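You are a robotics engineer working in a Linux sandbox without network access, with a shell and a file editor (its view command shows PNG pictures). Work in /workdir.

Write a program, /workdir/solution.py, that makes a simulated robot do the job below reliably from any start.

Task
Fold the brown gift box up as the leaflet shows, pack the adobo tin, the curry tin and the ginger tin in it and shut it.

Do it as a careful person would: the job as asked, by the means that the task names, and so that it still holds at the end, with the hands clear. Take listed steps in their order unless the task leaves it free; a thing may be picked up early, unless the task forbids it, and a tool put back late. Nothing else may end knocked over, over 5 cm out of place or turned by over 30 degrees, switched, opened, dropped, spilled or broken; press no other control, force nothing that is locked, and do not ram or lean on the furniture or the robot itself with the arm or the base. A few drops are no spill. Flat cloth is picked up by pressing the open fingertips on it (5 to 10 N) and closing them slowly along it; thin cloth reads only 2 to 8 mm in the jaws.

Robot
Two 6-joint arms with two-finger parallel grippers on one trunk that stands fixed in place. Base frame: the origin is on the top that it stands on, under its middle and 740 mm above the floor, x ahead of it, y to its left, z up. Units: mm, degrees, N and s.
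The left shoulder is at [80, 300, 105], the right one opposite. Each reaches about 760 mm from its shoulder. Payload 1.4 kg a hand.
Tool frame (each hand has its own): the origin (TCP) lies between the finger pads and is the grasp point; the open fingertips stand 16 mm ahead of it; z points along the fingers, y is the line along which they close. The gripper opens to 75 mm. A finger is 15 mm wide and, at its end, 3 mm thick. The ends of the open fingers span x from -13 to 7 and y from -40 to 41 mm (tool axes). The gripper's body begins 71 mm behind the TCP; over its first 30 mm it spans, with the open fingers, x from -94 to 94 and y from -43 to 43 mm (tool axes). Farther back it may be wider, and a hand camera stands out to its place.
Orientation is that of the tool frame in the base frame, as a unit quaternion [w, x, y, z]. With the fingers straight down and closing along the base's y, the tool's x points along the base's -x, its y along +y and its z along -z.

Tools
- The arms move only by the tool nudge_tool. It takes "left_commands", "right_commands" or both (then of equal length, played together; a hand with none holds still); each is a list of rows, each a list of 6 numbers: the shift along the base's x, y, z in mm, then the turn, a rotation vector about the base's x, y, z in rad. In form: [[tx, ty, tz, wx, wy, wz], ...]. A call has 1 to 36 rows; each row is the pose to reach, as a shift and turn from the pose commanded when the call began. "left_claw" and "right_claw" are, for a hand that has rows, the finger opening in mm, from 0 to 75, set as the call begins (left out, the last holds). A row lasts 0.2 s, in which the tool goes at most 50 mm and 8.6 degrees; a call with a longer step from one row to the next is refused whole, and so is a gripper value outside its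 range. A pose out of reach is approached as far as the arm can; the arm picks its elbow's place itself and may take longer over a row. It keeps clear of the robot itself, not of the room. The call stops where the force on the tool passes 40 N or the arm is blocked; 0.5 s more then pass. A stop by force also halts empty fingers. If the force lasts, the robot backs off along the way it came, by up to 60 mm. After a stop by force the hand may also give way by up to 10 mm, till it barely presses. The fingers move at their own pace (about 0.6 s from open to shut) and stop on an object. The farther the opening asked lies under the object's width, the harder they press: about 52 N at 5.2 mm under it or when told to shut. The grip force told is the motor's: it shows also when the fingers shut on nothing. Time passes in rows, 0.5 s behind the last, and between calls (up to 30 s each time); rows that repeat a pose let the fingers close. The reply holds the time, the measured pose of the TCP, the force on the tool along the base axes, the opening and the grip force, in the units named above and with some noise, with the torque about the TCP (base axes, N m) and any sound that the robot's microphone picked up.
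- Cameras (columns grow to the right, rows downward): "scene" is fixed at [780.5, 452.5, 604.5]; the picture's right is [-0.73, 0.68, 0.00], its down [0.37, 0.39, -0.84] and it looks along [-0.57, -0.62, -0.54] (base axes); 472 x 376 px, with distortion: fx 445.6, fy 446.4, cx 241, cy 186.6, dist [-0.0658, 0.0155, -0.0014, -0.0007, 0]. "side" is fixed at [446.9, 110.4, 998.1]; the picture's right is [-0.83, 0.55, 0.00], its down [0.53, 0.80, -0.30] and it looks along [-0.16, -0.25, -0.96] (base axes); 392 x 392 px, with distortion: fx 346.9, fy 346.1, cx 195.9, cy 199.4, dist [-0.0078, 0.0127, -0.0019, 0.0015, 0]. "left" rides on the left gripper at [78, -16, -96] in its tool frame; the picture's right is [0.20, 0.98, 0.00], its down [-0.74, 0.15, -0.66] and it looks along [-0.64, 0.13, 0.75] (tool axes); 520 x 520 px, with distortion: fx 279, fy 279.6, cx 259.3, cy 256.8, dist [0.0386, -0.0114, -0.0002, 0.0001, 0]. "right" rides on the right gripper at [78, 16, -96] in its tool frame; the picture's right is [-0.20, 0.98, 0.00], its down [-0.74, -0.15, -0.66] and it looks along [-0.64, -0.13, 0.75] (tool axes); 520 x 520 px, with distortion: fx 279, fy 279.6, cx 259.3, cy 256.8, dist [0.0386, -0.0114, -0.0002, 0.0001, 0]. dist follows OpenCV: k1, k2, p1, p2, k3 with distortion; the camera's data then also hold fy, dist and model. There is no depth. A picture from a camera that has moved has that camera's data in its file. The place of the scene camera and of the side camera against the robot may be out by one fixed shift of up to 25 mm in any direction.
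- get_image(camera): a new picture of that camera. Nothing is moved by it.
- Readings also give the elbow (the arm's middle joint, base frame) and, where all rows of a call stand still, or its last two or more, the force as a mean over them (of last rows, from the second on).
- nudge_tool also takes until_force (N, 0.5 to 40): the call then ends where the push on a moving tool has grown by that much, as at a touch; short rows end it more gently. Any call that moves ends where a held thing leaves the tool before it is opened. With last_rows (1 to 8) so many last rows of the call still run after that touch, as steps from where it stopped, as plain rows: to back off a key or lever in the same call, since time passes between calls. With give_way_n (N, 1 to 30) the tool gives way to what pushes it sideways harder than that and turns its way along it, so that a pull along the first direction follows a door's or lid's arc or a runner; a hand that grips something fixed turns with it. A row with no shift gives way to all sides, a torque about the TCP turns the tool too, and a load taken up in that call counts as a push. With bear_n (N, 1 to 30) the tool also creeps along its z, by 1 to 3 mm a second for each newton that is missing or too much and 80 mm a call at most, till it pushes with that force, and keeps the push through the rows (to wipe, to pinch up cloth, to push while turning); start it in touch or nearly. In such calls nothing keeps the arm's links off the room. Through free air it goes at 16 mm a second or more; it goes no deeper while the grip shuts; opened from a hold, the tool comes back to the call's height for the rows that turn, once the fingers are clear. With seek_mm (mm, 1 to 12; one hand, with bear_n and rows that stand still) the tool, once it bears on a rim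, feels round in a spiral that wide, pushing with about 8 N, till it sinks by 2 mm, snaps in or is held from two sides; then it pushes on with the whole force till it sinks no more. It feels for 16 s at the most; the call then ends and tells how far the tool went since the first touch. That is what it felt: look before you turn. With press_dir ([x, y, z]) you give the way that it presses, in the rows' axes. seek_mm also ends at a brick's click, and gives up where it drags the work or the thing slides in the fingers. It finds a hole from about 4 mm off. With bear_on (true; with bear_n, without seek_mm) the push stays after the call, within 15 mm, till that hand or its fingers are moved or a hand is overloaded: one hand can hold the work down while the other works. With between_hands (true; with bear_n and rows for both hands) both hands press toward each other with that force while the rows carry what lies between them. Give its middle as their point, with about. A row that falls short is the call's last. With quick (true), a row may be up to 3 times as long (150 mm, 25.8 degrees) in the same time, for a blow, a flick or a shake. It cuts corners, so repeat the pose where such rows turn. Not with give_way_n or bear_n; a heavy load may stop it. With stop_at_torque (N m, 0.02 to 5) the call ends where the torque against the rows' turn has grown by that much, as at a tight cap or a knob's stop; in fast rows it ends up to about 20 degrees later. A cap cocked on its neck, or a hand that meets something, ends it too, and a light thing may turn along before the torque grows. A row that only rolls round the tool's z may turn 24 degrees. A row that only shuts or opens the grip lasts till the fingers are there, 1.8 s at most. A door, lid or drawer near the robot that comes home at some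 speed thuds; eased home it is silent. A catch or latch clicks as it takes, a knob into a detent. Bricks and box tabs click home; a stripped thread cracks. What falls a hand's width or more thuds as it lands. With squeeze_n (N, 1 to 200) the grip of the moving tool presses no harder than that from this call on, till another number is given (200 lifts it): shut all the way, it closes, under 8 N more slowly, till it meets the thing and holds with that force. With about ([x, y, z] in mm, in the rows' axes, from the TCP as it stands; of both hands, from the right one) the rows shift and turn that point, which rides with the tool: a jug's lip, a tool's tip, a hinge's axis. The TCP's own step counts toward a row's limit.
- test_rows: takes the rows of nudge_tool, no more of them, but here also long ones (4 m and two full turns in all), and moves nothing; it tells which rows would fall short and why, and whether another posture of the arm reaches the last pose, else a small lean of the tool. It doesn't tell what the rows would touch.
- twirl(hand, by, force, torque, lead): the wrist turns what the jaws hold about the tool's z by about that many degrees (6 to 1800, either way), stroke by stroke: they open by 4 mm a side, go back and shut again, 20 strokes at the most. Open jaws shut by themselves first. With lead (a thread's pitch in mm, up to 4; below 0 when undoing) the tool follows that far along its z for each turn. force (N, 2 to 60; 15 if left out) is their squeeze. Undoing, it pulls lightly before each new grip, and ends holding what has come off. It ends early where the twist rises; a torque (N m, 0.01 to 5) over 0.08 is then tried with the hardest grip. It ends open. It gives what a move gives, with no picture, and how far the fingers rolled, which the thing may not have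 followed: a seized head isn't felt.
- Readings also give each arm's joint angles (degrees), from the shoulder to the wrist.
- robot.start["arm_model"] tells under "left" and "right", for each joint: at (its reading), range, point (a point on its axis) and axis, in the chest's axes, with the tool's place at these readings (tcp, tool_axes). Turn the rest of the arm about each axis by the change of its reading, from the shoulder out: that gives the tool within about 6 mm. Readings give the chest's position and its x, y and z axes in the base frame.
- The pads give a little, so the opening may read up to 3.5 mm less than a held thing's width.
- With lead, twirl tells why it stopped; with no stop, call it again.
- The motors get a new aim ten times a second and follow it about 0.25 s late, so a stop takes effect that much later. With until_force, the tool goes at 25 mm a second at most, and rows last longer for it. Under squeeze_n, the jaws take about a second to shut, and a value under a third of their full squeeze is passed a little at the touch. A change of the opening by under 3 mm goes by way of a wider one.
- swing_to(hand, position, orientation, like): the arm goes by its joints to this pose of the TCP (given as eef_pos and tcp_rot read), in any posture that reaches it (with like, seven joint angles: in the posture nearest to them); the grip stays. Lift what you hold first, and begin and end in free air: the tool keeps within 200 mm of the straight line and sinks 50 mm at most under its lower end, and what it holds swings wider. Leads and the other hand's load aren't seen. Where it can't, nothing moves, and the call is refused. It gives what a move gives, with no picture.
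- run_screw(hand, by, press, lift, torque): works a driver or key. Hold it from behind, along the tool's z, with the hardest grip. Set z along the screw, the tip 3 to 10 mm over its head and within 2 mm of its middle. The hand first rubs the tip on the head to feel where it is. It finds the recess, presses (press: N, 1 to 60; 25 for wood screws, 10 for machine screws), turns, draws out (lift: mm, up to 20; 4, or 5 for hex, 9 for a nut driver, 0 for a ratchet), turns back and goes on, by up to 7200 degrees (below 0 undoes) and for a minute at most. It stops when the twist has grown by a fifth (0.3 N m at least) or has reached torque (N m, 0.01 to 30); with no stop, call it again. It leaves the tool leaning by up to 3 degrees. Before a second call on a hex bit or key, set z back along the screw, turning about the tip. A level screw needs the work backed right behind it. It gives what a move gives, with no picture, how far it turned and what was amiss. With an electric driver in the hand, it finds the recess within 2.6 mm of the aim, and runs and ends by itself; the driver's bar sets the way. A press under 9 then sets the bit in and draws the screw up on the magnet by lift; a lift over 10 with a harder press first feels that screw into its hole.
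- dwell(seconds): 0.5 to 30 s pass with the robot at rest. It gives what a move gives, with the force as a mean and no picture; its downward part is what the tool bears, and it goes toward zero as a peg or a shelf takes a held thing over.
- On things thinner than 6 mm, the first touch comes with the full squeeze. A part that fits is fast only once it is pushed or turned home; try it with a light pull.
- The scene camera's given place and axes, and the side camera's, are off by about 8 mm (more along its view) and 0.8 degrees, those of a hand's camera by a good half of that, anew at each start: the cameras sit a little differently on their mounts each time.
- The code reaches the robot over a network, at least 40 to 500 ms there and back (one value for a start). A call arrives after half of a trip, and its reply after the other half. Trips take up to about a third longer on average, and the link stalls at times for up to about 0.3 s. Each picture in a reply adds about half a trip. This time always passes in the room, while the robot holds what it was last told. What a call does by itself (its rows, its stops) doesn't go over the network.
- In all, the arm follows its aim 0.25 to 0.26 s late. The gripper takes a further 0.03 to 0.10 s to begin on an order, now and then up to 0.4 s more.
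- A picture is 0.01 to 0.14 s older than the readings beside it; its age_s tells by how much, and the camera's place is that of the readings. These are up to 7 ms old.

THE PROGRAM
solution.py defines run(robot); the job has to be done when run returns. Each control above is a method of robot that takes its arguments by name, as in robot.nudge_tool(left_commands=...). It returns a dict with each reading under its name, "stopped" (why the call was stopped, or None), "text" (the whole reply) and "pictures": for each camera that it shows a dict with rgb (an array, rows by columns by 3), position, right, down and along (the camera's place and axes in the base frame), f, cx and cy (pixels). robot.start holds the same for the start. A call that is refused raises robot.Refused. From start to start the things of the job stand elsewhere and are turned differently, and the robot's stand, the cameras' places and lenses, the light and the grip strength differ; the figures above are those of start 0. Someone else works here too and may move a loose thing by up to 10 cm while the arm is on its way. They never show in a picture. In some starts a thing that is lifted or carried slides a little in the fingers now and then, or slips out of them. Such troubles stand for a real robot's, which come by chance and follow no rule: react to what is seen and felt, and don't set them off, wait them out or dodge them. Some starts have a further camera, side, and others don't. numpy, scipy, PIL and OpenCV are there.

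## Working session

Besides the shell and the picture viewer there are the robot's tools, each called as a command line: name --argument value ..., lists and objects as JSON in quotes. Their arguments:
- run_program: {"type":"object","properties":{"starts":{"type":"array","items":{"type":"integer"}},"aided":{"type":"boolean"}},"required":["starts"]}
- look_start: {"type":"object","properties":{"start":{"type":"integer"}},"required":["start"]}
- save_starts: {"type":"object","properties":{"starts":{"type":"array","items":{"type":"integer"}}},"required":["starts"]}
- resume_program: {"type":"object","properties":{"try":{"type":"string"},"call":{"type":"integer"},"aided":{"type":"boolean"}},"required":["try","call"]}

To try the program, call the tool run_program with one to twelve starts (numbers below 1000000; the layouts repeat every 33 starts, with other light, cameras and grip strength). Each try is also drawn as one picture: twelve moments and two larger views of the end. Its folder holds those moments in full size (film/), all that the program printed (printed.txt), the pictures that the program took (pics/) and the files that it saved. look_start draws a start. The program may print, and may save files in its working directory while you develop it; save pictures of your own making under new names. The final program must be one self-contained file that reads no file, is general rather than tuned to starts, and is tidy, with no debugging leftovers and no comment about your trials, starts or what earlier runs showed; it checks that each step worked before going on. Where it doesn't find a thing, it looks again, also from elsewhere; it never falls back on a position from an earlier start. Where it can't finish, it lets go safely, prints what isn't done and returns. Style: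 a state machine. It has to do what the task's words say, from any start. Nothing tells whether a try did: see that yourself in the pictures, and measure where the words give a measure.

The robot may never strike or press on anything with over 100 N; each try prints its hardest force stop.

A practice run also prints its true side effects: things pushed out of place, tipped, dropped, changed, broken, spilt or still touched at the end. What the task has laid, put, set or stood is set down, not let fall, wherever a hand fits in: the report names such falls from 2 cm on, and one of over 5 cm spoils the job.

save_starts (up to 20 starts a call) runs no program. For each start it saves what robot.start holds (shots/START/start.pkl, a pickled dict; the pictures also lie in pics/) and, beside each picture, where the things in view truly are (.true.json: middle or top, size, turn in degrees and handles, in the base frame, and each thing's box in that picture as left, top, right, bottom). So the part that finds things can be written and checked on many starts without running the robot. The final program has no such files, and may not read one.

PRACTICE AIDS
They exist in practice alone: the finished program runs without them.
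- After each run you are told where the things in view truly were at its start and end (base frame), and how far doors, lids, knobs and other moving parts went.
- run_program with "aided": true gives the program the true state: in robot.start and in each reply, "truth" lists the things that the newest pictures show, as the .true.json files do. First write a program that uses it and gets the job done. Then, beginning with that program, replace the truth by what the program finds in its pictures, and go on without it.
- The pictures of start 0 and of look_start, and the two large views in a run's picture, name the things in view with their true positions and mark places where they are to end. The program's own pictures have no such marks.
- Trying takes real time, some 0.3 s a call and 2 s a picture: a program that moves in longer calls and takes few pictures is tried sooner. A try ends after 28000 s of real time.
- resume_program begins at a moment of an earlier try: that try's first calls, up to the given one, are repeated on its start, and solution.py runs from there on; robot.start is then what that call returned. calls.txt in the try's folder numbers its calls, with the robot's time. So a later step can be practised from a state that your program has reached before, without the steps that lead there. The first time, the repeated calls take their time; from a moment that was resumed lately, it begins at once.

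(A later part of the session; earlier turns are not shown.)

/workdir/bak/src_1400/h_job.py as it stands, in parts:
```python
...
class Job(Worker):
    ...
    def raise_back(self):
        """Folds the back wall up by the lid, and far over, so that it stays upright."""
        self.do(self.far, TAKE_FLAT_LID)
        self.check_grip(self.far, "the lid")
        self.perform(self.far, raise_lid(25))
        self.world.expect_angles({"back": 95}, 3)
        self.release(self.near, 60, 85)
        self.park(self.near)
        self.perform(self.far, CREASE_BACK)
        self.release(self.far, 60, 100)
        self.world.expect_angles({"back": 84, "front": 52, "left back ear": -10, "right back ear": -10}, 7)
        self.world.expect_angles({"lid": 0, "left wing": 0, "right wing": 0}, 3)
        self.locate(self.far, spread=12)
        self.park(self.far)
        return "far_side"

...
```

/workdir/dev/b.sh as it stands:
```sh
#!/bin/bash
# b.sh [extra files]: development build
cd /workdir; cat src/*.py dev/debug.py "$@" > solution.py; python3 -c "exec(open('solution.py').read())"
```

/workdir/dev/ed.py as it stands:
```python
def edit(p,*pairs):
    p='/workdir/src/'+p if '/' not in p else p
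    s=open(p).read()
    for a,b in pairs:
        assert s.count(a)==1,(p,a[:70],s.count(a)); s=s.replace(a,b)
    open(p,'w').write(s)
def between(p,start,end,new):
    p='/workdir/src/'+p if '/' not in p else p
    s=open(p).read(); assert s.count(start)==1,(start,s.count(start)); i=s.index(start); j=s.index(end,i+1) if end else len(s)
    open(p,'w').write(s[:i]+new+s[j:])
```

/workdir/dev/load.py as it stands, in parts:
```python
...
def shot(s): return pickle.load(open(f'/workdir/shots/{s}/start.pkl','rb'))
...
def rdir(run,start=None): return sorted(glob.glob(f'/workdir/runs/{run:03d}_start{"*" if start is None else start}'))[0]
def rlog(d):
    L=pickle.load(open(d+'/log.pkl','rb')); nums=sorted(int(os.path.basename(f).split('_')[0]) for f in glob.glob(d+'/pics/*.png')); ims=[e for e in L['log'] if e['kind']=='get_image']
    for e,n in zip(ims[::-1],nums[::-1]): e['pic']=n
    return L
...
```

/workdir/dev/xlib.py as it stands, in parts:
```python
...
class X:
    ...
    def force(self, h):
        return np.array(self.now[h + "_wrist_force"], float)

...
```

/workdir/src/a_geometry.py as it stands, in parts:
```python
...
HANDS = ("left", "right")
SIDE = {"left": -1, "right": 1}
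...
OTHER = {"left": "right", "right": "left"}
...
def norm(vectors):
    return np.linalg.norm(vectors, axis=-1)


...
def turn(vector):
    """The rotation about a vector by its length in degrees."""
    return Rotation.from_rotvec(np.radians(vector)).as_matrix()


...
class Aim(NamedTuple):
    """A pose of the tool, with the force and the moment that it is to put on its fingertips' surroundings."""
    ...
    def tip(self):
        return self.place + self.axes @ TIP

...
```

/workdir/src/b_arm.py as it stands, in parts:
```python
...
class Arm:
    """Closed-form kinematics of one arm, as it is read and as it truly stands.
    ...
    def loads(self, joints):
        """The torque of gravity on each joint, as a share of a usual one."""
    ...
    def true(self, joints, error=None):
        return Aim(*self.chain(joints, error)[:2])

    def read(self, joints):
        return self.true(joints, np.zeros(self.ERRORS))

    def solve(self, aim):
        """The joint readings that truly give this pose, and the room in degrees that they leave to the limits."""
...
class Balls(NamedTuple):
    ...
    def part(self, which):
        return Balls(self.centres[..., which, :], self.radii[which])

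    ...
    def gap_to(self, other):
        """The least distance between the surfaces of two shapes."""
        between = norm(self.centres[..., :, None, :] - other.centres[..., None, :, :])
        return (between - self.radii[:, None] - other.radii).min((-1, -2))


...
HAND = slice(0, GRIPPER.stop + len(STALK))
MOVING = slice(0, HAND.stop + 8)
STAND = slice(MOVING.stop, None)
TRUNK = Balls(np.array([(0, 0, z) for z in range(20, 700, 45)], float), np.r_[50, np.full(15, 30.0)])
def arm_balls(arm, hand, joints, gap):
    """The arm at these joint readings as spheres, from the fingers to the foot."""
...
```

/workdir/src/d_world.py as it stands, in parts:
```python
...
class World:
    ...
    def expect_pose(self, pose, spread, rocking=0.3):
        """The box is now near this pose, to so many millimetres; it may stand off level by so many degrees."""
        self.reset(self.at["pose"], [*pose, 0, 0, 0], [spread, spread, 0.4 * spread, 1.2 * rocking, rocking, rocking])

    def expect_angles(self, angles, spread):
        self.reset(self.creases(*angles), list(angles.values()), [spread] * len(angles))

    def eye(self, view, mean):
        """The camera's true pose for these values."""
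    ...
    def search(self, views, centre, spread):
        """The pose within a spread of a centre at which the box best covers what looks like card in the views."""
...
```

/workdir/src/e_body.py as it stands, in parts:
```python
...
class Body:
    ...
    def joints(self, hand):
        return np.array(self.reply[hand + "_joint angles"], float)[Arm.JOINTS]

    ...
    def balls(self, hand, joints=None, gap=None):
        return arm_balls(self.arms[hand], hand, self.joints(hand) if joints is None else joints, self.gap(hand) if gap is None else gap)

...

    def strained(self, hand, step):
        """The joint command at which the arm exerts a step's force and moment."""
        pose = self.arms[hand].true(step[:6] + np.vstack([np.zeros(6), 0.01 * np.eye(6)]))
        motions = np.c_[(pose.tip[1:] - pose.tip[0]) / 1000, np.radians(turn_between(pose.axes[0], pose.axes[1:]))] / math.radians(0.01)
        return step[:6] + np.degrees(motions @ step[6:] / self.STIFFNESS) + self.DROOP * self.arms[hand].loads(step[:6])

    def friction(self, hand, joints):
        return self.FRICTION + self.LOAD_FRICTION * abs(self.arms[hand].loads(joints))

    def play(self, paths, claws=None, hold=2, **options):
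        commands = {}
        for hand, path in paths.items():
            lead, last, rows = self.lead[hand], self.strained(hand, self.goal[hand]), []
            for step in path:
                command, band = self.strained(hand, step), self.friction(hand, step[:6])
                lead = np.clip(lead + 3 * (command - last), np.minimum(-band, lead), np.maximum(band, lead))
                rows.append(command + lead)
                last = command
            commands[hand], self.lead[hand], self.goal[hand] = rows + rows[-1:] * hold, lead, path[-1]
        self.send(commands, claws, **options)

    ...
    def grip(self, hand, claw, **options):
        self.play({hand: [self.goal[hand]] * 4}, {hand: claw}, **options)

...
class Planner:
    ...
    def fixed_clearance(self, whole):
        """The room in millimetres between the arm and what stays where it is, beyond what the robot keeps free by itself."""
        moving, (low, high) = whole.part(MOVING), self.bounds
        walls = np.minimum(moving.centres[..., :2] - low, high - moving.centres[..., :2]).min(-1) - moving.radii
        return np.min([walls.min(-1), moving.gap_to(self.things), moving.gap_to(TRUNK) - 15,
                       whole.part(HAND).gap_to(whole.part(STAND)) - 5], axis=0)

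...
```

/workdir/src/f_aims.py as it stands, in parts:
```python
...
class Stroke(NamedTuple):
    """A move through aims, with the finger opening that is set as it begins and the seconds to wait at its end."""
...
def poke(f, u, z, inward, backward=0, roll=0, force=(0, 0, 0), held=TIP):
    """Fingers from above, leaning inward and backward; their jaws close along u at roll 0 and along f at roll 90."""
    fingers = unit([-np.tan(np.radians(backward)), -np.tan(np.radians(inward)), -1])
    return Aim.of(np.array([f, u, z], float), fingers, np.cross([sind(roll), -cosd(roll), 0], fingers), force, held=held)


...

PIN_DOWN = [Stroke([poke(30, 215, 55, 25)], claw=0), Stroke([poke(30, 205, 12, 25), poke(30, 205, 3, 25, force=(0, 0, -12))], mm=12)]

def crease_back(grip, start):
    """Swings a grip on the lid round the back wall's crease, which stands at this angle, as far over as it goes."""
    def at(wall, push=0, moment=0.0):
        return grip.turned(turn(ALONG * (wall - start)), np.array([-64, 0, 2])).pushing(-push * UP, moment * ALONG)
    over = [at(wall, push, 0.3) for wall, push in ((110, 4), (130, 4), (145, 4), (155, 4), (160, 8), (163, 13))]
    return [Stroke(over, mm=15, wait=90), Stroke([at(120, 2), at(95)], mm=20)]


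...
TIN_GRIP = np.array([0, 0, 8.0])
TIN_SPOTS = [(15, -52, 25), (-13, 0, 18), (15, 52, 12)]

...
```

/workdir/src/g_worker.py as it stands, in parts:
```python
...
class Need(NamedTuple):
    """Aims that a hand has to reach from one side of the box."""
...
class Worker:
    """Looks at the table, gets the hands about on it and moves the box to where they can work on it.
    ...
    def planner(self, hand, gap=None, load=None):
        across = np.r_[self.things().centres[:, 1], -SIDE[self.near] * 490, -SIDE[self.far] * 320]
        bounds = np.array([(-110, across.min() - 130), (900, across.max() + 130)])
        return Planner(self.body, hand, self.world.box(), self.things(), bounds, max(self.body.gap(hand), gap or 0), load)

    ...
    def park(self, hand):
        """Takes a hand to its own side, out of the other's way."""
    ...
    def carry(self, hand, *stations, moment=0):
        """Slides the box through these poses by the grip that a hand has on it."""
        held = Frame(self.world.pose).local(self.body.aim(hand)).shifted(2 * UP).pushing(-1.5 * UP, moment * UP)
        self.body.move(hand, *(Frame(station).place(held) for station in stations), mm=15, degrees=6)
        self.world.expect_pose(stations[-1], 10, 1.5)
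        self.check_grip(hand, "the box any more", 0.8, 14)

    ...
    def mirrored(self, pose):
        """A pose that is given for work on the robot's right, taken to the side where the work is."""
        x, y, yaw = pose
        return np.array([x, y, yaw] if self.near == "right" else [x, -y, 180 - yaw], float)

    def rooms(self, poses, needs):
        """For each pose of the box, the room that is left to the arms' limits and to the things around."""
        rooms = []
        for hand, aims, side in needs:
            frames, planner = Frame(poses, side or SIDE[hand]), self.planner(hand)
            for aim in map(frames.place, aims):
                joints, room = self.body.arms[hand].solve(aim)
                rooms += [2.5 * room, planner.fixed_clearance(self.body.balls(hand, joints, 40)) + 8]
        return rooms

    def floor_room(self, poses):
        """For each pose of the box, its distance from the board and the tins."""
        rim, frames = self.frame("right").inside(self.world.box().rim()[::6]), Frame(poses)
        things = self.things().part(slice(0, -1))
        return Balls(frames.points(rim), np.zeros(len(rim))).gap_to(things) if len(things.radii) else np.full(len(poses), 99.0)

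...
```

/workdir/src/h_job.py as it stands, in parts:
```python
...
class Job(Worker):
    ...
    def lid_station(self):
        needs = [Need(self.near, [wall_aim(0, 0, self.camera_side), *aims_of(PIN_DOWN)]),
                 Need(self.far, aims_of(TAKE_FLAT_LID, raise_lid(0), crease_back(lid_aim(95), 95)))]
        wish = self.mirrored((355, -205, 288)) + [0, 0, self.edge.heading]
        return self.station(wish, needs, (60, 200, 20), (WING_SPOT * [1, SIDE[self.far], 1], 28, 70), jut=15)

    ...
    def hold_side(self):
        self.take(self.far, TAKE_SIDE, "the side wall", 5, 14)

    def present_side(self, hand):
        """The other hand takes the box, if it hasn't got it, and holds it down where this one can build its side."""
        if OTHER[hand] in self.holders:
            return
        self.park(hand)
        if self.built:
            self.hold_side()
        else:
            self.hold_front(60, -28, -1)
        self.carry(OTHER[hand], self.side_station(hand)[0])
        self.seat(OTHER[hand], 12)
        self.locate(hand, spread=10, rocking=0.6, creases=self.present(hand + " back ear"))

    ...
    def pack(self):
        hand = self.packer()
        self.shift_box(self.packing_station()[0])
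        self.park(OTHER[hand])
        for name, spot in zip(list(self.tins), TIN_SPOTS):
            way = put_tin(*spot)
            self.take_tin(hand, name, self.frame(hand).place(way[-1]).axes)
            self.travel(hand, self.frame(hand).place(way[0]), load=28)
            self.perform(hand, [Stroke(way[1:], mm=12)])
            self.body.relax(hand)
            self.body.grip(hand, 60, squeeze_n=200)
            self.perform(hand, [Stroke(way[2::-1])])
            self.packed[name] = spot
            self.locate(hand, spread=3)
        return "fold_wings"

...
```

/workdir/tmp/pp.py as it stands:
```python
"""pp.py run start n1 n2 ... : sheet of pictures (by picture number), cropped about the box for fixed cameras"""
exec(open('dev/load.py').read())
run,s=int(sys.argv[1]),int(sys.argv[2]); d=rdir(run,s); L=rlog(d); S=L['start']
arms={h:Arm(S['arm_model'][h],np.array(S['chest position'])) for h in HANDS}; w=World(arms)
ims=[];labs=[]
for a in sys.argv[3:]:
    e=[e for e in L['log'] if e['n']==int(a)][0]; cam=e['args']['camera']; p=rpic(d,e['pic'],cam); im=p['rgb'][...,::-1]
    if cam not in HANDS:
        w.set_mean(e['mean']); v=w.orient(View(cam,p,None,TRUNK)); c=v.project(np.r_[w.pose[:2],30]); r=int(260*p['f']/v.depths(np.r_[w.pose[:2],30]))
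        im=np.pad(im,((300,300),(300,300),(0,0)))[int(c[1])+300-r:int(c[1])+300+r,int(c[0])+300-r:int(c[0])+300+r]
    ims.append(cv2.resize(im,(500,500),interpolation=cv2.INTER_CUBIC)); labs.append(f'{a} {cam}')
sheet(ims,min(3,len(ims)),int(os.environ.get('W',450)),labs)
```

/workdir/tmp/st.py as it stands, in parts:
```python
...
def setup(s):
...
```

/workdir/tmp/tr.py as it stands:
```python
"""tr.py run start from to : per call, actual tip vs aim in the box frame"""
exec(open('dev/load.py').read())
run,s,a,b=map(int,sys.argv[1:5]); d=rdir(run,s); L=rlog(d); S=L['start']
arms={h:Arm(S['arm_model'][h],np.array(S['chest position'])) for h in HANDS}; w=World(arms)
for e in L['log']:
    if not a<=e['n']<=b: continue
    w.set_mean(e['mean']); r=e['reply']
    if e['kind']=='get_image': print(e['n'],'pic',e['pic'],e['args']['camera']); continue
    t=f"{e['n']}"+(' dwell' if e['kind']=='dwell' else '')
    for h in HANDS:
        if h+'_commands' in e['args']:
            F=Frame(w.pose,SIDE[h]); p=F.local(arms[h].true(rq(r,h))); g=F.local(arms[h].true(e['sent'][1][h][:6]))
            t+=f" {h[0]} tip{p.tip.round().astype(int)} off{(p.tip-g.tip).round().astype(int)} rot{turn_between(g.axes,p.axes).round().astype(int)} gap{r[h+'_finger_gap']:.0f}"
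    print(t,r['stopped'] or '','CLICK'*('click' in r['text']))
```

```bash
cd /workdir; python3 tmp/tr.py 87 5 104 134 | cut -c1-150; python3 tmp/pp.py 87 5 127 128 129 133 135 136;  python3 - <<'E'
exec(open('dev/load.py').read())
L=rlog(rdir(87,5)); e=[e for e in L['log'] if e['n']==134][0]; print(e['reply']['text'][:700]); print(len(e['args']['right_commands']))
E
```

```text
104 l tip[90  2 98] off[-3  2  2] rot[0 0 0] gap75  
105 l tip[93  2  5] off[-1  2  0] rot[0 0 0] gap75  
106 l tip[60  0 25] off[ -4   0 -11] rot[0 2 0] gap2  
107 l tip[ 32 -57  33] off[-6  0 -5] rot[0 2 0] gap2  
108 l tip[-59 -23  40] off[0 0 0] rot[0 0 0] gap2  
109 l tip[72 41 43] off[-3  0  1] rot[0 1 0] gap2  
110 l tip[68  4 22] off[  4   4 -12] rot[ 1 -1  0] gap2  
111 l tip[68  2 21] off[ 4  2 -3] rot[ 0 -1  0] gap2  
112 pic 135 side
113 pic 136 scene
114 r tip[-62 204 115] off[4 0 1] rot[0 0 0] gap75  
115 pic 138 right
116 r tip[-208  166   79] off[-1  2 -4] rot[ 0 -1  0] gap75  
117 pic 140 right
118 r tip[-208  165   80] off[-1  1 -3] rot[ 0 -1  0] gap75  
119 r tip[-205  100   16] off[2 0 0] rot[0 0 0] gap75  
120 r tip[-176   84   86] off[ -6   4 -12] rot[ 2 -1 -2] gap75  
121 r tip[-193   82   62] off[-3  2 -7] rot[ 1 -1 -1] gap2  
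122 r tip[-62  89 133] off[-10   9 -11] rot[ 2 -1 -2] gap2  
123 l tip[63  1 21] off[-1  0  0] rot[0 0 0] gap2  
124 l tip[64  1 21] off[0 1 0] rot[0 0 0] gap60  
125 l tip[ 64   4 104] off[ 1  3 -1] rot[ 0 -1  0] gap60  
126 pic 151 side
127 pic 152 scene
128 l tip[ 71  67 124] off[-1  0  0] rot[0 0 0] gap75  
129 pic 154 left
130 l tip[ 29 216  53] off[-1  1 -2] rot[0 0 0] gap0  
131 pic 156 left
132 l tip[ 28 216  53] off[-2  1 -2] rot[0 0 0] gap0  
133 l tip[ 28 209   1] off[-2  4 -2] rot[1 1 0] gap0  
134 r tip[51 94 74] off[-13   0  48] rot[-8 -1 -1] gap2  
clock: 255.4
left_eef_pos: [334.9, 458.2, 15.0]
left_tcp_rot: [0.011, 0.139, 0.976, -0.168]
left_wrist_force: [0.2, 2.5, 20.9]
left_wrist_torque: [-0.3, -0.07, 0.1]
left_finger_gap: 0.0
left_grasp_force: 42.0
left_joint angles: [-32.1, 31.1, 0.0, 92.0, 68.7, 74.5, -49.9]
left_elbow: [192.1, 383.7, 333.1]
right_eef_pos: [240.9, 135.8, 79.5]
right_tcp_rot: [0.701, -0.637, 0.27, -0.17]
right_wrist_force: [2.4, -10.6, 25.0]
right_wrist_torque: [-1.35, 1.26, 1.17]
right_finger_gap: 2.3
right_grasp_force: 54.5
right_joint angles: [81.9, 37.0, 0.0, 138.6, -88.3, 118.5, -82.0]
right_elbow: [84.8, -121.9, 317.0]
right hand out of reach, approached as far as the arm can: row 19 (row 19: the arm would 
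22Traceback (most recent call last):
  File "/workdir/tmp/pp.py", line 7, in <module>
    e=[e for e in L['log'] if e['n']==int(a)][0]; cam=e['args']['camera']; p=rpic(d,e['pic'],cam); im=p['rgb'][...,::-1]
                                                      ~~~~~~~~~^^^^^^^^^^
KeyError: 'camera'
```

View /workdir/tmp/a.png

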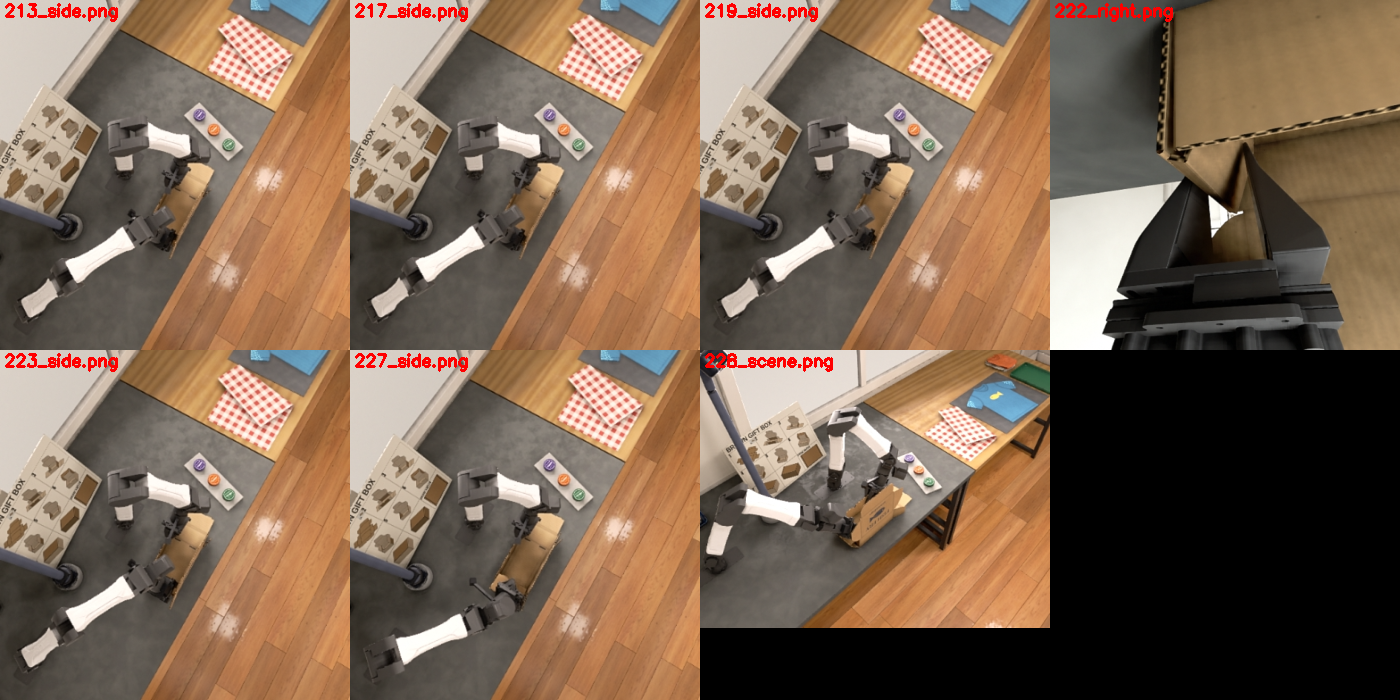

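```bash
cd /workdir; sed -i "s/    e=\[e for e in L\['log'\] if e\['n'\]==int(a)\]\[0\]/    e=[e for e in L['log'] if e['n']>=int(a) and e['kind']=='get_image'][0]/" tmp/pp.py; cat > tmp/ko.py <<'E'
"""ko.py run start call : model clearances along the rows of a call"""
exec(open('dev/load.py').read())
import re
run,s,n=map(int,sys.argv[1:4]); L=rlog(rdir(run,s)); S=shot(s%33) if 'arm_model' not in L['start'] else L['start']
arms={h:Arm(S['arm_model'][h],np.array(S['chest position'])) for h in HANDS}
e=[e for e in L['log'] if e['n']==n][0]; prev=[p for p in L['log'] if p['n']<n][-1]
print([l[:260] for l in e['reply']['text'].split('\n') if 'short' in l])
for h in HANDS:
    if h+'_commands' not in e['args']: continue
    p=arms[h].read(prev['sent'][0][h]); other=arm_balls(arms[OTHER[h]],OTHER[h],prev['sent'][0][OTHER[h]],prev['reply'].get(OTHER[h]+'_finger_gap',40))
    rows=np.array(e['args'][h+'_commands']); first=int(re.search(r'row (\d+)',e['reply']['text']).group(1))
    for i in range(max(0,first-3),min(len(rows),first+1)):
        r=rows[i]; q,room=arms[h].solve(Aim(p.place+r[:3],turn(np.degrees(r[3:]))@p.axes)); b=arm_balls(arms[h],h,q,2)
        d=np.hypot(*b.centres[:,:2].T)-b.radii; k=d.argmin()
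        print(h,i+1,q.round(),'room',round(float(room)),'axis gap',d[k].round(),'ball',k-HAND.stop,b.centres[k].round(),'other',b.part(MOVING).gap_to(other).round(),'self',b.part(HAND).gap_to(b.part(STAND)).round())
E
python3 tmp/ko.py 87 5 134; python3 tmp/ko.py 87 6 123; cat runs/087_start5/snap_0_survey.pkl > /dev/null; python3 - <<'E'
exec(open('dev/load.py').read())
S=shot(0); print({k:(v if not isinstance(v,(dict,list)) else '...') for k,v in S.items() if k not in('text',)}.keys())
E
```

```text
["right hand out of reach, approached as far as the arm can: row 19 (row 19: the arm would meet the robot's body; short by 29.0 mm and 6.0 degrees)"]
right 17 [ 82.  40. 141. -76. 115. -77.] room 12 axis gap 63.0 ball 0 [102.  12.  40.] other 134.0 self 184.0
right 18 [ 83.  44. 140. -76. 117. -80.] room 12 axis gap 58.0 ball -5 [89.  6. 29.] other 128.0 self 188.0
right 19 [ 84.  45. 140. -71. 117. -79.] room 17 axis gap 55.0 ball 0 [95.  9. 10.] other 136.0 self 189.0
right 20 [ 84.  47. 139. -67. 119. -81.] room 21 axis gap 50.0 ball -5 [82.  0.  6.] other 139.0 self 193.0
["left hand out of reach, approached as far as the arm can: row 19 (row 19: the arm would meet the robot's body; short by 24.0 mm and 6.0 degrees)"]
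left 17 [ 84.  39. 142. -77. 113. -76.] room 11 axis gap 55.0 ball 0 [ 94. -13.  46.] other 126.0 self 182.0
left 18 [ 84.  41. 142. -74. 113. -76.] room 14 axis gap 52.0 ball 0 [92. -8. 31.] other 130.0 self 183.0
left 19 [ 84.  43. 142. -71. 114. -78.] room 17 axis gap 50.0 ball 0 [90. -3. 18.] other 136.0 self 184.0
left 20 [ 85.  44. 142. -66. 114. -81.] room 22 axis gap 47.0 ball 0 [87.  2.  7.] other 145.0 self 185.0
dict_keys(['stopped', 'clock', 'left_eef_pos', 'left_tcp_rot', 'left_wrist_force', 'left_wrist_torque', 'left_finger_gap', 'left_grasp_force', 'left_joint angles', 'left_elbow', 'right_eef_pos', 'right_tcp_rot', 'right_wrist_force', 'right_wrist_torque', 'right_finger_gap', 'right_grasp_force', 'right_joint angles', 'right_elbow', 'chest position', 'chest axes', 'pictures', 'arm_model'])
```

```bash
cd /workdir; python3 - <<'E'
exec(open('/workdir/dev/ed.py').read())
between('e_body.py','    def strained(self','    def friction(self','''    def strained(self, hand, joints, force, moment):
        """The joint command at which the arm, standing at these readings, exerts this force and moment."""
        arm = self.arms[hand]
        pose = arm.true(joints[..., None, :] + np.vstack([np.zeros(6), 0.01 * np.eye(6)]))
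        shifts = (pose.tip[..., 1:, :] - pose.tip[..., :1, :]) / 1000
        turns = pose.axes[..., 1:, :, :] @ np.swapaxes(pose.axes[..., :1, :, :], -1, -2)
        work = (shifts * force[..., None, :] + turns[..., [2, 0, 1], [1, 2, 0]] * moment[..., None, :]).sum(-1)
        return joints + np.degrees(work / math.radians(0.01) / self.STIFFNESS) + self.DROOP * arm.loads(joints)

''')
edit('e_body.py',('''            lead, last, rows = self.lead[hand], self.strained(hand, self.goal[hand]), []
            for step in path:
                command, band = self.strained(hand, step), self.friction(hand, step[:6])
                lead = np.clip(lead + 3 * (command - last), np.minimum(-band, lead), np.maximum(band, lead))
                rows.append(command + lead)
                last = command
''','''            steps, lead, rows = np.array([self.goal[hand], *path]), self.lead[hand], []
            strained, limits = self.strained(hand, steps[:, :6], steps[:, 6:9], steps[:, 9:]), self.arms[hand].limits
            for last, command, band in zip(strained, strained[1:], self.friction(hand, steps[1:, :6])):
                lead = np.clip(lead + 3 * (command - last), np.minimum(-band, lead), np.maximum(band, lead))
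                rows.append(np.clip(command + lead, limits[:, 0] + 0.5, limits[:, 1] - 0.5))
'''))
edit('g_worker.py',('''                rooms += [2.5 * room, planner.fixed_clearance(self.body.balls(hand, joints, 40)) + 8]
''','''                rooms += [2.5 * room, planner.fixed_clearance(self.body.balls(hand, joints, 40)) + 8]
                if norm(aim.force).max() > 7:
                    command = self.body.balls(hand, self.body.strained(hand, joints, aim.force, aim.moment), 40)
                    rooms.append(command.part(MOVING).gap_to(TRUNK) - 5)
'''))
E
cat tmp/st.py | head -30; cat > tmp/why.py <<'E'
"""why.py start station_method [args] : rooms at the wished and the chosen pose"""
__name__='x'; exec(open('tmp/st.py').read())
_st=Worker.station
def st(self,wish,needs,*a,**k):
    out=_st(self,wish,needs,*a,**k)
    for tag,p in (('wish',np.array(wish,float)),('best',out[0])):
        bad=[]
        for n in needs:
            for i,aim in enumerate(n.aims):
                r=[float(x[0]) for x in self.rooms(p[None],[Need(n.hand,[aim],n.side)])]
                if min(r)<20: bad.append(f'{n.hand[0]}{i}:'+'/'.join(f'{x:.0f}' for x in r))
        print('  ',tag,p.round(),f'floor {self.floor_room(p[None])[0]:.0f}',' '.join(bad))
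    return out
Worker.station=st
for s in map(int,sys.argv[2:]):
    j=setup(s); j.camera_side=SIDE[j.near]; j.world.expect_pose(j.mirrored((320,-170,280)),1); j.world.expect_angles({'front':88},1); print(s,j.edge.distance.round()); eval('j.'+sys.argv[1])
E
python3 tmp/why.py 'lid_station()' 6 5 1
```

```text
exec(open('dev/load.py').read()); exec(open('dev/fake.py').read())
def setup(s):
    S=shot(s); job=Job(Fake(S)); w=job.world; T=truth(s); b=T['brown gift box']
    w.expect_pose(np.r_[b['centre'][:2],b['yaw']],15,0.02)
    for c in job.fixed+list(HANDS): w.correct(job.views[c])
    job.tins={n:np.array(T[n]['centre']) for n in TINS}; P=np.array(list(job.tins.values())); a=unit(P[0]-P[2])
    job.board=np.array([P[1]*[1,1,0]+a*i+np.cross(UP,a)*j-18*UP for i in np.linspace(-115,115,8) for j in (-25,25)])
    if (w.pose[1]+P[1,1])/2>270: job.near,job.far=job.far,job.near
    job.edge=TableEdge.find([w.orient(v) for v in job.views.values()],w.box())
    return job
if __name__=='__main__':
    out={}
    for s in range(33):
        j=setup(s); out[s]=j.edge and (tuple(j.edge.outward),j.edge.distance); print(s,j.edge and (round(np.degrees(np.arctan2(*j.edge.outward[1::-1]))),round(j.edge.distance)),end='; ')
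    pickle.dump(out,open('tmp/edge.pkl','wb'))
6 468.0
   wish [ 355. -205.  288.] floor 40 r1:-9/90 r2:18/100
   best [ 306. -238.  274.] floor 67 r1:18/28 l15:19/34/21
5 464.0
   wish [ 355.  205. -108.] floor 109 l1:-7/124 l2:19/104
   best [ 327.  207. -100.] floor 110 l1:16/112 r15:16/32/20
1 417.0
   wish [ 355. -205.  288.] floor 41 r1:-12/91 r2:14/101 r3:19/101/349
   best [ 286. -229.  272.] floor 33 l15:12/22/12
```

```bash
cd /workdir; python3 - <<'E'
exec(open('/workdir/dev/ed.py').read())
edit('f_aims.py',('PIN_DOWN = [Stroke([poke(30, 215, 55, 25)], claw=0), Stroke([poke(30, 205, 12, 25), poke(30, 205, 3, 25, force=(0, 0, -12))], mm=12)]',
'PIN_DOWN = [Stroke([poke(40, 215, 45, 12, 30)], claw=0), Stroke([poke(30, 210, 12, 12, 25), poke(30, 210, 3, 12, 25, force=(0, 0, -12))], mm=12)]'))
E
python3 tmp/why.py 'lid_station()' 6 5 1 22 9 30
```

```text
6 468.0
   wish [ 355. -205.  288.] floor 40 
   best [ 357. -207.  287.] floor 40 
5 464.0
   wish [ 355.  205. -108.] floor 109 
   best [ 357.  200. -107.] floor 113 
1 417.0
   wish [ 355. -205.  288.] floor 41 
   best [ 346. -205.  288.] floor 36 l15:30/25/12
22 411.0
   wish [ 355. -205.  288.] floor -5 
   best [ 341. -281.  288.] floor 29 r1:76/7 l14:69/20/20 l15:60/19/5
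9 411.0
   wish [ 355.  205. -108.] floor 43 
   best [ 345.  217. -109.] floor 37 r15:37/18/10
30 421.0
   wish [ 355. -205.  288.] floor -6 
   best [ 337. -280.  285.] floor 37 r1:82/9 l15:54/23/9
```

```bash
cd /workdir; python3 dev/rs.py 87 5 99 turn_round
```

```text
087_start5 99 183473
```

resume_program --try "087_start5" --call 99 --aided true

```text
start 5: the program ran to its end; ended at 825 s after 258 calls; force stops 0; side effects: gift box right side is still touched; gift box right inner is still touched; picture: runs/088_start5/film.png
truly, at the start (base frame, mm): brown gift box middle [264.0, 146.0, 2.0], turned 64.0 degrees; adobo tin middle [369.0, 609.0, 17.0], turned 64.0 degrees; brown gift box inside top [261.0, 148.0, 3.0], turned 64.0 degrees; curry tin middle [285.0, 635.0, 17.0], turned 73.0 degrees; ginger tin middle [201.0, 661.0, 17.0], turned 82.0 degrees; brown gift box right inner wall middle [356.0, 332.0, 2.0], turned to 0.0 degrees (shut 90.0, open 0.0); brown gift box right wall top middle [340.0, 300.0, 2.0], turned to 0.0 degrees (shut 90.0, open 0.0); brown gift box right front ear middle [407.0, 220.0, 2.0], turned to -0.0 degrees (shut 90.0, open 0.0); brown gift box right outer wall middle [324.0, 268.0, 2.0], turned to 0.0 degrees (shut 90.0, open 0.0); brown gift box right back ear middle [236.0, 304.0, 2.0], turned to 0.0 degrees (shut 90.0, open 0.0); brown gift box front wall middle [351.0, 104.0, 2.0], turned to 0.0 degrees (shut 90.0, open 0.0); brown gift box back wall middle [178.0, 189.0, 2.0], turned to -0.0 degrees (shut 90.0, open 0.0); brown gift box right lid wing middle [143.0, 336.0, 2.0], turned to 0.0 degrees (shut 90.0, open 0.0); brown gift box left front ear middle [293.0, -11.0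, 2.0], turned to -0.0 degrees (shut 90.0, open 0.0); brown gift box lid middle [93.0, 231.0, 2.0], turned to 0.0 degrees (shut 90.0, open 0.0); brown gift box left outer wall middle [204.0, 24.0, 2.0], turned to 0.0 degrees (shut 90.0, open 0.0)
truly, at the end (base frame, mm): brown gift box middle [368.0, 155.0, 2.0], turned -75.0 degrees; adobo tin middle [367.0, 110.0, 12.0], turned -16.0 degrees; brown gift box inside top [372.0, 156.0, 3.0], turned -75.0 degrees; curry tin middle [374.0, 165.0, 12.0], turned -67.0 degrees; ginger tin middle [335.0, 213.0, 12.0], turned -64.0 degrees; brown gift box right front ear middle [357.0, 48.0, 36.0], turned to 89.6 degrees (shut 90.0, open 0.0); brown gift box right inner wall middle [393.0, 61.0, 35.0], turned to 95.8 degrees (shut 90.0, open 0.0); brown gift box right outer wall middle [395.0, 55.0, 34.0], turned to 89.9 degrees (shut 90.0, open 0.0); brown gift box right wall top middle [394.0, 58.0, 67.0], turned to 84.7 degrees (shut 90.0, open 0.0); brown gift box right back ear middle [431.0, 68.0, 35.0], turned to 89.6 degrees (shut 90.0, open 0.0); brown gift box front wall middle [303.0, 137.0, 34.0], turned to 84.1 degrees (shut 90.0, open 0.0); brown gift box left front ear middle [304.0, 241.0, 36.0], turned to 89.7 degrees (shut 90.0, open 0.0); brown gift box right lid wing middle [471.0, 62.0, 130.0], turned to -0.1 degrees (shut 90.0, open 0.0); brown gift box back wall middle [433.0, 172.0, 34.0], turned to 84.3 degrees (shut 90.0, open 0.0); brown gift box left wall top middle [341.0, 251.0, 67.0], turned to 85.6 degrees (shut 90.0, open 0.0); brown gift box left inner wall middle [342.0, 248.0, 35.0], turned to 93.7 degrees (shut 90.0, open 0.0)
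truly, parts that move: brown gift box right inner wall turns from 90 (shut) to 0 (open) degrees: 0 at the start, 0 to 110.9 on the way, 95.8 at the end; brown gift box right wall top turns from 90 (shut) to 0 (open) degrees: 0 at the start, 0 to 91 on the way, 84.7 at the end; brown gift box right front ear turns from 90 (shut) to 0 (open) degrees: -0 at the start, -0.3 to 154.9 on the way, 89.6 at the end; brown gift box right outer wall turns from 90 (shut) to 0 (open) degrees: 0 at the start, -1.5 to 90.4 on the way, 89.9 at the end; brown gift box right back ear turns from 90 (shut) to 0 (open) degrees: 0 at the start, -9.4 to 154.1 on the way, 89.6 at the end; brown gift box front wall turns from 90 (shut) to 0 (open) degrees: 0 at the start, -2.2 to 93.9 on the way, 84.1 at the end; brown gift box back wall turns from 90 (shut) to 0 (open) degrees: -0 at the start, -0.2 to 92.1 on the way, 84.3 at the end; brown gift box right lid wing turns from 90 (shut) to 0 (open) degrees: 0 at the start, -0.8 to 5.4 on the way, -0.1 at the end
['346:fold_wings'] clicks 4
```

```bash
cd /workdir; cat runs/088_start5/notes.txt
```

```text
== 99 turn_round
   station [354. 208. 255.] room 25
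115 L 354,210,254 e-11,4,0 fr=91/90 rfe=47/48
== 115 raise_back
129 L 353,218,253 e-11,3,1 fr=53/54 ba=87/87 li=7/8
== 129 crease_back
150 L 355,221,252 e-12,2,0 rfe=45/42
== 150 fold_ears
   station [305. 255. 272.] room 25
165 L 305,255,271 e-14,3,1 fr=85/89 ba=83/78
182 L 308,256,272 e-12,3,1 ba=72/71 rfe=93/93 rbe=94/92
== 182 roll_side
   !! 206 heard: click, click
219 L 308,252,272 e-13,2,1 fr=91/89 ba=83 rfe=86/90 rbe=86/90 ro=91/90 rt=93/86 ri=94/94
== 219 fold_ears
   station [364. 165. 289.] room 25
234 L 358,164,288 e-15,2,0 ba=83/84
251 L 368,161,288 e-11,3,1 lfe=94/92 lbe=92/92
== 251 roll_side
   !! 270 heard: click, click
283 L 368,162,287 e-13,2,0 fr=85/84 lfe=85/90 lbe=84/90 lo=91/90 lt=90/86 li=90/94
== 283 pack
   station [350. 113. 287.] room 25
300 L 350,117,287 e-12,4,1
316 L 348,114,287 e-12,2,0
331 L 355,114,291 e-14,3,0 li=5/1
346 L 356,115,292 e-13,4,1
== 346 fold_wings
   station [355. 159. 286.] room 25
   !! 355 1: the arm would meet the other arm; short by 21.0 mm and 3.0 degrees)
TROUBLE 355 an arm fell short of its aim fold_wings:1890 shift_box:1835 seat:1470 move:988
357 end 355,159,286 e-13,4,1
```

```bash
cd /workdir; cp -r src bak/src_1500
python3 tmp/tr.py 88 5 130 150 | cut -c1-110 | grep -v pic; python3 tmp/tr.py 88 5 301 346 | cut -c1-110; python3 - <<'E'
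exec(open('dev/load.py').read())
L=rlog(rdir(88,5))
for e in L['log']:
    if 134<=e['n']<=150 or 301<=e['n']<=346:
        t={x['name'].replace('brown gift box ',''):x for x in e['reply'].get('truth',[])}
        b=t.get('brown gift box',{})
        if e['kind']=='get_image': print(e['n'],b.get('centre'),b.get('yaw'),t.get('back wall',{}).get('now'),[t[k]['centre'] for k in t if k.endswith(' tin') and t[k]['centre'][2]<15])
E
```

```text
130 l tip[ 39 215  44] off[-1  0 -1] rot[0 0 0] gap0  
132 l tip[ 40 215  42] off[ 0  0 -3] rot[0 0 0] gap0  
133 l tip[ 35 207   2] off[ 5 -3 -1] rot[-1 -1  0] gap0  
134 r tip[75 92 67] off[ 9  0 38] rot[-5  3  0] gap2  
135 dwell  
136 dwell  
137 dwell  
138 r tip[-43  92 132] off[-2  0  0] rot[0 1 0] gap2  
139 r tip[-42  91 132] off[ 1 -1  0] rot[0 0 0] gap2  
140 r tip[-42  91 132] off[ 1 -1  0] rot[0 0 0] gap60  
141 r tip[-35 183 169] off[ 0 -2  1] rot[0 0 0] gap60  
142 l tip[ 31 209   5] off[-1 -1  3] rot[0 1 0] gap0  
143 l tip[ 31 209   6] off[-1 -1  4] rot[0 1 0] gap0  
144 l tip[ 51 220  47] off[-2  1  1] rot[0 0 0] gap0  
147 l tip[ 10  10 196] off[ 0  0 -1] rot[0 0 0] gap75  
149 r tip[-101  177  113] off[ 1 -1  0] rot[0 0 0] gap75  
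301 r tip[190 409 131] off[1 0 1] rot[0 0 0] gap75  
302 l tip[-154  474   83] off[0 1 1] rot[0 0 0] gap75  
303 pic 343 left
304 l tip[-151  474   49] off[ 2  1 -3] rot[0 0 0] gap75  
305 l tip[-153  476   11] off[0 3 0] rot[0 0 0] gap75  
306 l tip[-154  475   11] off[-1  2 -1] rot[0 0 0] gap50  
307 l tip[-153  475   51] off[ 0  2 -5] rot[ 0 -1  0] gap50  
308 l tip[ 47 207  97] off[ 2 -1 -2] rot[0 0 0] gap50  
309 l tip[ 17 -52   5] off[ 1  3 -1] rot[ 1 -1 -1] gap50  
310 l tip[ 16 -52   6] off[0 1 1] rot[0 0 0] gap50  
311 l tip[ 16 -53   7] off[ 0 -1  1] rot[0 0 0] gap60  
312 l tip[ 47 209  98] off[ 2  1 -1] rot[0 0 0] gap60  
313 pic 354 side
314 pic 355 scene
315 l tip[ 87  34 101] off[ 1 -2 -1] rot[0 0 0] gap75  
316 pic 357 left
317 l tip[-97 522  79] off[ 0  3 -2] rot[ 0  0 -1] gap75  
318 pic 359 left
319 l tip[-83 527  45] off[ 0  0 -7] rot[0 0 0] gap75  
320 l tip[-84 528  11] off[-1  1  0] rot[0 0 0] gap75  
321 l tip[-84 528  10] off[-1  2 -1] rot[0 0 0] gap50  
322 l tip[-82 526  53] off[ 0 -1 -3] rot[0 0 0] gap50  
323 l tip[ 45 184  99] off[0 0 1] rot[0 0 0] gap50  
324 l tip[-12  -1   6] off[ 1  2 -1] rot[0 0 0] gap50  
325 l tip[-13  -1   7] off[-1  0  1] rot[0 0 0] gap50  
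326 l tip[-13  -1   7] off[-1  0  1] rot[0 0 0] gap60  
327 l tip[ 45 185  99] off[0 1 0] rot[0 0 0] gap60  
328 pic 370 side
329 pic 371 scene
330 l tip[ -4 172 210] off[-1  0  1] rot[0 0 0] gap74  
331 pic 373 left
332 l tip[-38 586  81] off[0 5 0] rot[ 1  0 -1] gap74  
333 pic 375 left
334 l tip[-41 579  53] off[-3  2  2] rot[0 0 0] gap74  
335 l tip[-40 578  11] off[-1  2  0] rot[0 0 0] gap74  
336 l tip[-40 579  10] off[-2  2 -1] rot[0 0 0] gap50  
337 l tip[-39 576  51] off[-1 -1 -5] rot[0 0 0] gap50  
338 l tip[ 45 162  97] off[ 0  1 -1] rot[0 0 0] gap50  
339 l tip[18 55  4] off[ 3  5 -2] rot[ 1 -1  0] gap50  
340 l tip[17 55  5] off[-1  0  1] rot[0 0 0] gap50  
341 l tip[17 55  4] off[-1  0  0] rot[0 0 0] gap59  
342 l tip[ 44 161  98] off[-1  1  0] rot[0 0 0] gap59  
343 pic 385 side
344 pic 386 scene
345 l tip[ 64  37 100] off[ 0 -1  0] rot[0 0 0] gap75  
346 pic 388 left
145 [367.0, 219.0, 2.0] -108.0 None []
146 [367.0, 219.0, 2.0] -108.0 None []
148 [367.0, 219.0, 2.0] -108.0 82.3 []
150 [367.0, 219.0, 2.0] -108.0 82.3 []
303 [362.0, 113.0, 2.0] -74.0 None []
313 [360.0, 112.0, 2.0] -73.0 84.7 [[359.0, 67.0, 12.0]]
314 [360.0, 112.0, 2.0] -73.0 84.7 [[359.0, 67.0, 12.0]]
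316 [360.0, 112.0, 2.0] -73.0 84.7 [[359.0, 67.0, 12.0]]
318 [360.0, 112.0, 2.0] -73.0 None [[359.0, 67.0, 12.0]]
328 [369.0, 111.0, 2.0] -69.0 84.3 [[373.0, 66.0, 12.0], [374.0, 122.0, 12.0]]
329 [369.0, 111.0, 2.0] -69.0 84.3 [[373.0, 66.0, 12.0], [374.0, 122.0, 12.0]]
331 [369.0, 111.0, 2.0] -69.0 84.3 [[373.0, 66.0, 12.0], [374.0, 122.0, 12.0]]
333 [369.0, 111.0, 2.0] -69.0 None [[373.0, 66.0, 12.0], [374.0, 122.0, 12.0]]
343 [369.0, 111.0, 2.0] -69.0 84.3 [[372.0, 66.0, 12.0], [374.0, 122.0, 12.0], [331.0, 165.0, 12.0]]
344 [369.0, 111.0, 2.0] -69.0 84.3 [[372.0, 66.0, 12.0], [374.0, 122.0, 12.0], [331.0, 165.0, 12.0]]
346 [369.0, 111.0, 2.0] -69.0 84.3 [[372.0, 66.0, 12.0], [374.0, 122.0, 12.0], [331.0, 165.0, 12.0]]
```

```bash
cd /workdir; python3 - <<'E'
exec(open('/workdir/dev/ed.py').read())
edit('f_aims.py',('(160, 8), (163, 13))]','(158, 9), (160, 17))]'),('TIN_SPOTS = [(15, -52, 25), (-13, 0, 18), (15, 52, 12)]','TIN_SPOTS = [(13, -54, 25), (-3, 0, 18), (13, 54, 12)]'))
edit('h_job.py',('''            self.hold_side()
            self.carry(self.far, station)''','''            self.park(self.near)
            self.hold_side()
            self.carry(self.far, station)'''),('self.body.grip(hand, 60, squeeze_n=200)','self.body.grip(hand, 58, squeeze_n=200)'))
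E
python3 dev/rs.py 88 5 346 fold_wings
```

```text
088_start5 346 183399
```

resume_program --try "088_start5" --call 346 --aided true

```text
start 5: the program ran to its end; ended at 967 s after 90 calls; force stops 0; side effects: none; picture: runs/089_start5/film.png
truly, at the start (base frame, mm): brown gift box middle [264.0, 146.0, 2.0], turned 64.0 degrees; adobo tin middle [369.0, 609.0, 17.0], turned 64.0 degrees; brown gift box inside top [261.0, 148.0, 3.0], turned 64.0 degrees; curry tin middle [285.0, 635.0, 17.0], turned 73.0 degrees; ginger tin middle [201.0, 661.0, 17.0], turned 82.0 degrees; brown gift box right inner wall middle [356.0, 332.0, 2.0], turned to 0.0 degrees (shut 90.0, open 0.0); brown gift box right wall top middle [340.0, 300.0, 2.0], turned to 0.0 degrees (shut 90.0, open 0.0); brown gift box right front ear middle [407.0, 220.0, 2.0], turned to -0.0 degrees (shut 90.0, open 0.0); brown gift box right outer wall middle [324.0, 268.0, 2.0], turned to 0.0 degrees (shut 90.0, open 0.0); brown gift box right back ear middle [236.0, 304.0, 2.0], turned to 0.0 degrees (shut 90.0, open 0.0); brown gift box front wall middle [351.0, 104.0, 2.0], turned to 0.0 degrees (shut 90.0, open 0.0); brown gift box back wall middle [178.0, 189.0, 2.0], turned to -0.0 degrees (shut 90.0, open 0.0); brown gift box right lid wing middle [143.0, 336.0, 2.0], turned to 0.0 degrees (shut 90.0, open 0.0); brown gift box left front ear middle [293.0, -11.0, 2.0], turned to -0.0 degrees (shut 90.0, open 0.0); brown gift box lid middle [93.0, 231.0, 2.0], turned to 0.0 degrees (shut 90.0, open 0.0); brown gift box left outer wall middle [204.0, 24.0, 2.0], turned to 0.0 degrees (shut 90.0, open 0.0)
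truly, at the end (base frame, mm): brown gift box middle [402.0, 107.0, 2.0], turned -97.0 degrees; adobo tin middle [375.0, 64.0, 12.0], turned -37.0 degrees; ginger tin middle [381.0, 172.0, 12.0], turned -86.0 degrees; white tin board middle [285.0, 636.0, 4.0], turned 73.0 degrees; brown gift box left wall top middle [414.0, 207.0, 67.0], turned to 85.2 degrees (shut 90.0, open 0.0); brown gift box left outer wall middle [415.0, 210.0, 34.0], turned to 89.6 degrees (shut 90.0, open 0.0); brown gift box left inner wall middle [414.0, 203.0, 35.0], turned to 94.1 degrees (shut 90.0, open 0.0); brown gift box left lid wing middle [415.0, 199.0, 40.0], turned to 89.1 degrees (shut 90.0, open 0.0); brown gift box right wall top middle [390.0, 8.0, 67.0], turned to 83.0 degrees (shut 90.0, open 0.0); brown gift box right front ear middle [352.0, 13.0, 36.0], turned to 89.6 degrees (shut 90.0, open 0.0); brown gift box right outer wall middle [390.0, 5.0, 34.0], turned to 89.6 degrees (shut 90.0, open 0.0); brown gift box front wall middle [335.0, 116.0, 34.0], turned to 84.2 degrees (shut 90.0, open 0.0); brown gift box right inner wall middle [391.0, 12.0, 35.0], turned to 96.3 degrees (shut 90.0, open 0.0); brown gift box tuck flap middle [342.0, 115.0, 33.0], turned to 87.3 degrees (shut 90.0, open 0.0); brown gift box right lid wing middle [392.0, 16.0, 40.0], turned to 89.1 degrees (shut 90.0, open 0.0); brown gift box lid middle [404.0, 107.0, 64.0], turned to 92.1 degrees (shut 90.0, open 0.0)
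truly, parts that move: brown gift box right inner wall turns from 90 (shut) to 0 (open) degrees: 0 at the start, 0 to 110.9 on the way, 96.3 at the end; brown gift box right wall top turns from 90 (shut) to 0 (open) degrees: 0 at the start, 0 to 91 on the way, 83 at the end; brown gift box right front ear turns from 90 (shut) to 0 (open) degrees: -0 at the start, -0 to 154.9 on the way, 89.6 at the end; brown gift box right outer wall turns from 90 (shut) to 0 (open) degrees: 0 at the start, -1.5 to 90.4 on the way, 89.6 at the end; brown gift box right back ear turns from 90 (shut) to 0 (open) degrees: 0 at the start, -9.4 to 154.1 on the way, 89.6 at the end; brown gift box front wall turns from 90 (shut) to 0 (open) degrees: 0 at the start, 0 to 93.9 on the way, 84.2 at the end; brown gift box back wall turns from 90 (shut) to 0 (open) degrees: -0 at the start, -0 to 92.1 on the way, 90.1 at the end; brown gift box right lid wing turns from 90 (shut) to 0 (open) degrees: 0 at the start, -0.8 to 96.8 on the way, 89.1 at the end
['399:tuck_flap'] clicks 4
```

```bash
cd /workdir; cat runs/089_start5/notes.txt
```

```text
== 346 fold_wings
   station [355. 159. 286.] room 25
364 L 353,156,286 e-13,2,1 fr=85/84 ba=82/84 li=5/1 lfe=83/90 lbe=83/90 lo=89/90 lt=87/86 li=91/94 rfe=86/90 rbe=83/90 ro=90/90 rt=90/84 ri=97/96
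   station [371. 118. 268.] room 18
383 L 380,118,267 e-13,4,2 t1 ba=89 li=45/43 lw=96/88 rw=83/95
390 L 375,119,267 e-13,6,1 rw=82/88
399 L 389,113,263 e-12,4,1 ba=89/91 li=67/65 lw=89/88 rw=92/88
== 399 tuck_flap
424 L 392,112,264 e-10,5,1 fl=99/97
436 L 391,111,264 e-11,4,1 li=85/92 fl=89/87
```

```bash
cd /workdir; cp -r src bak/src_1545; ls runs/089_start5/film; python3 tmp/pp.py 89 5 382 389 396 423 435 436
```

```text
00_180s.png
01_213s.png
02_287s.png
03_369s.png
04_457s.png
05_540s.png
06_684s.png
07_803s.png
08_845s.png
09_883s.png
10_943s.png
11_967s.png
```

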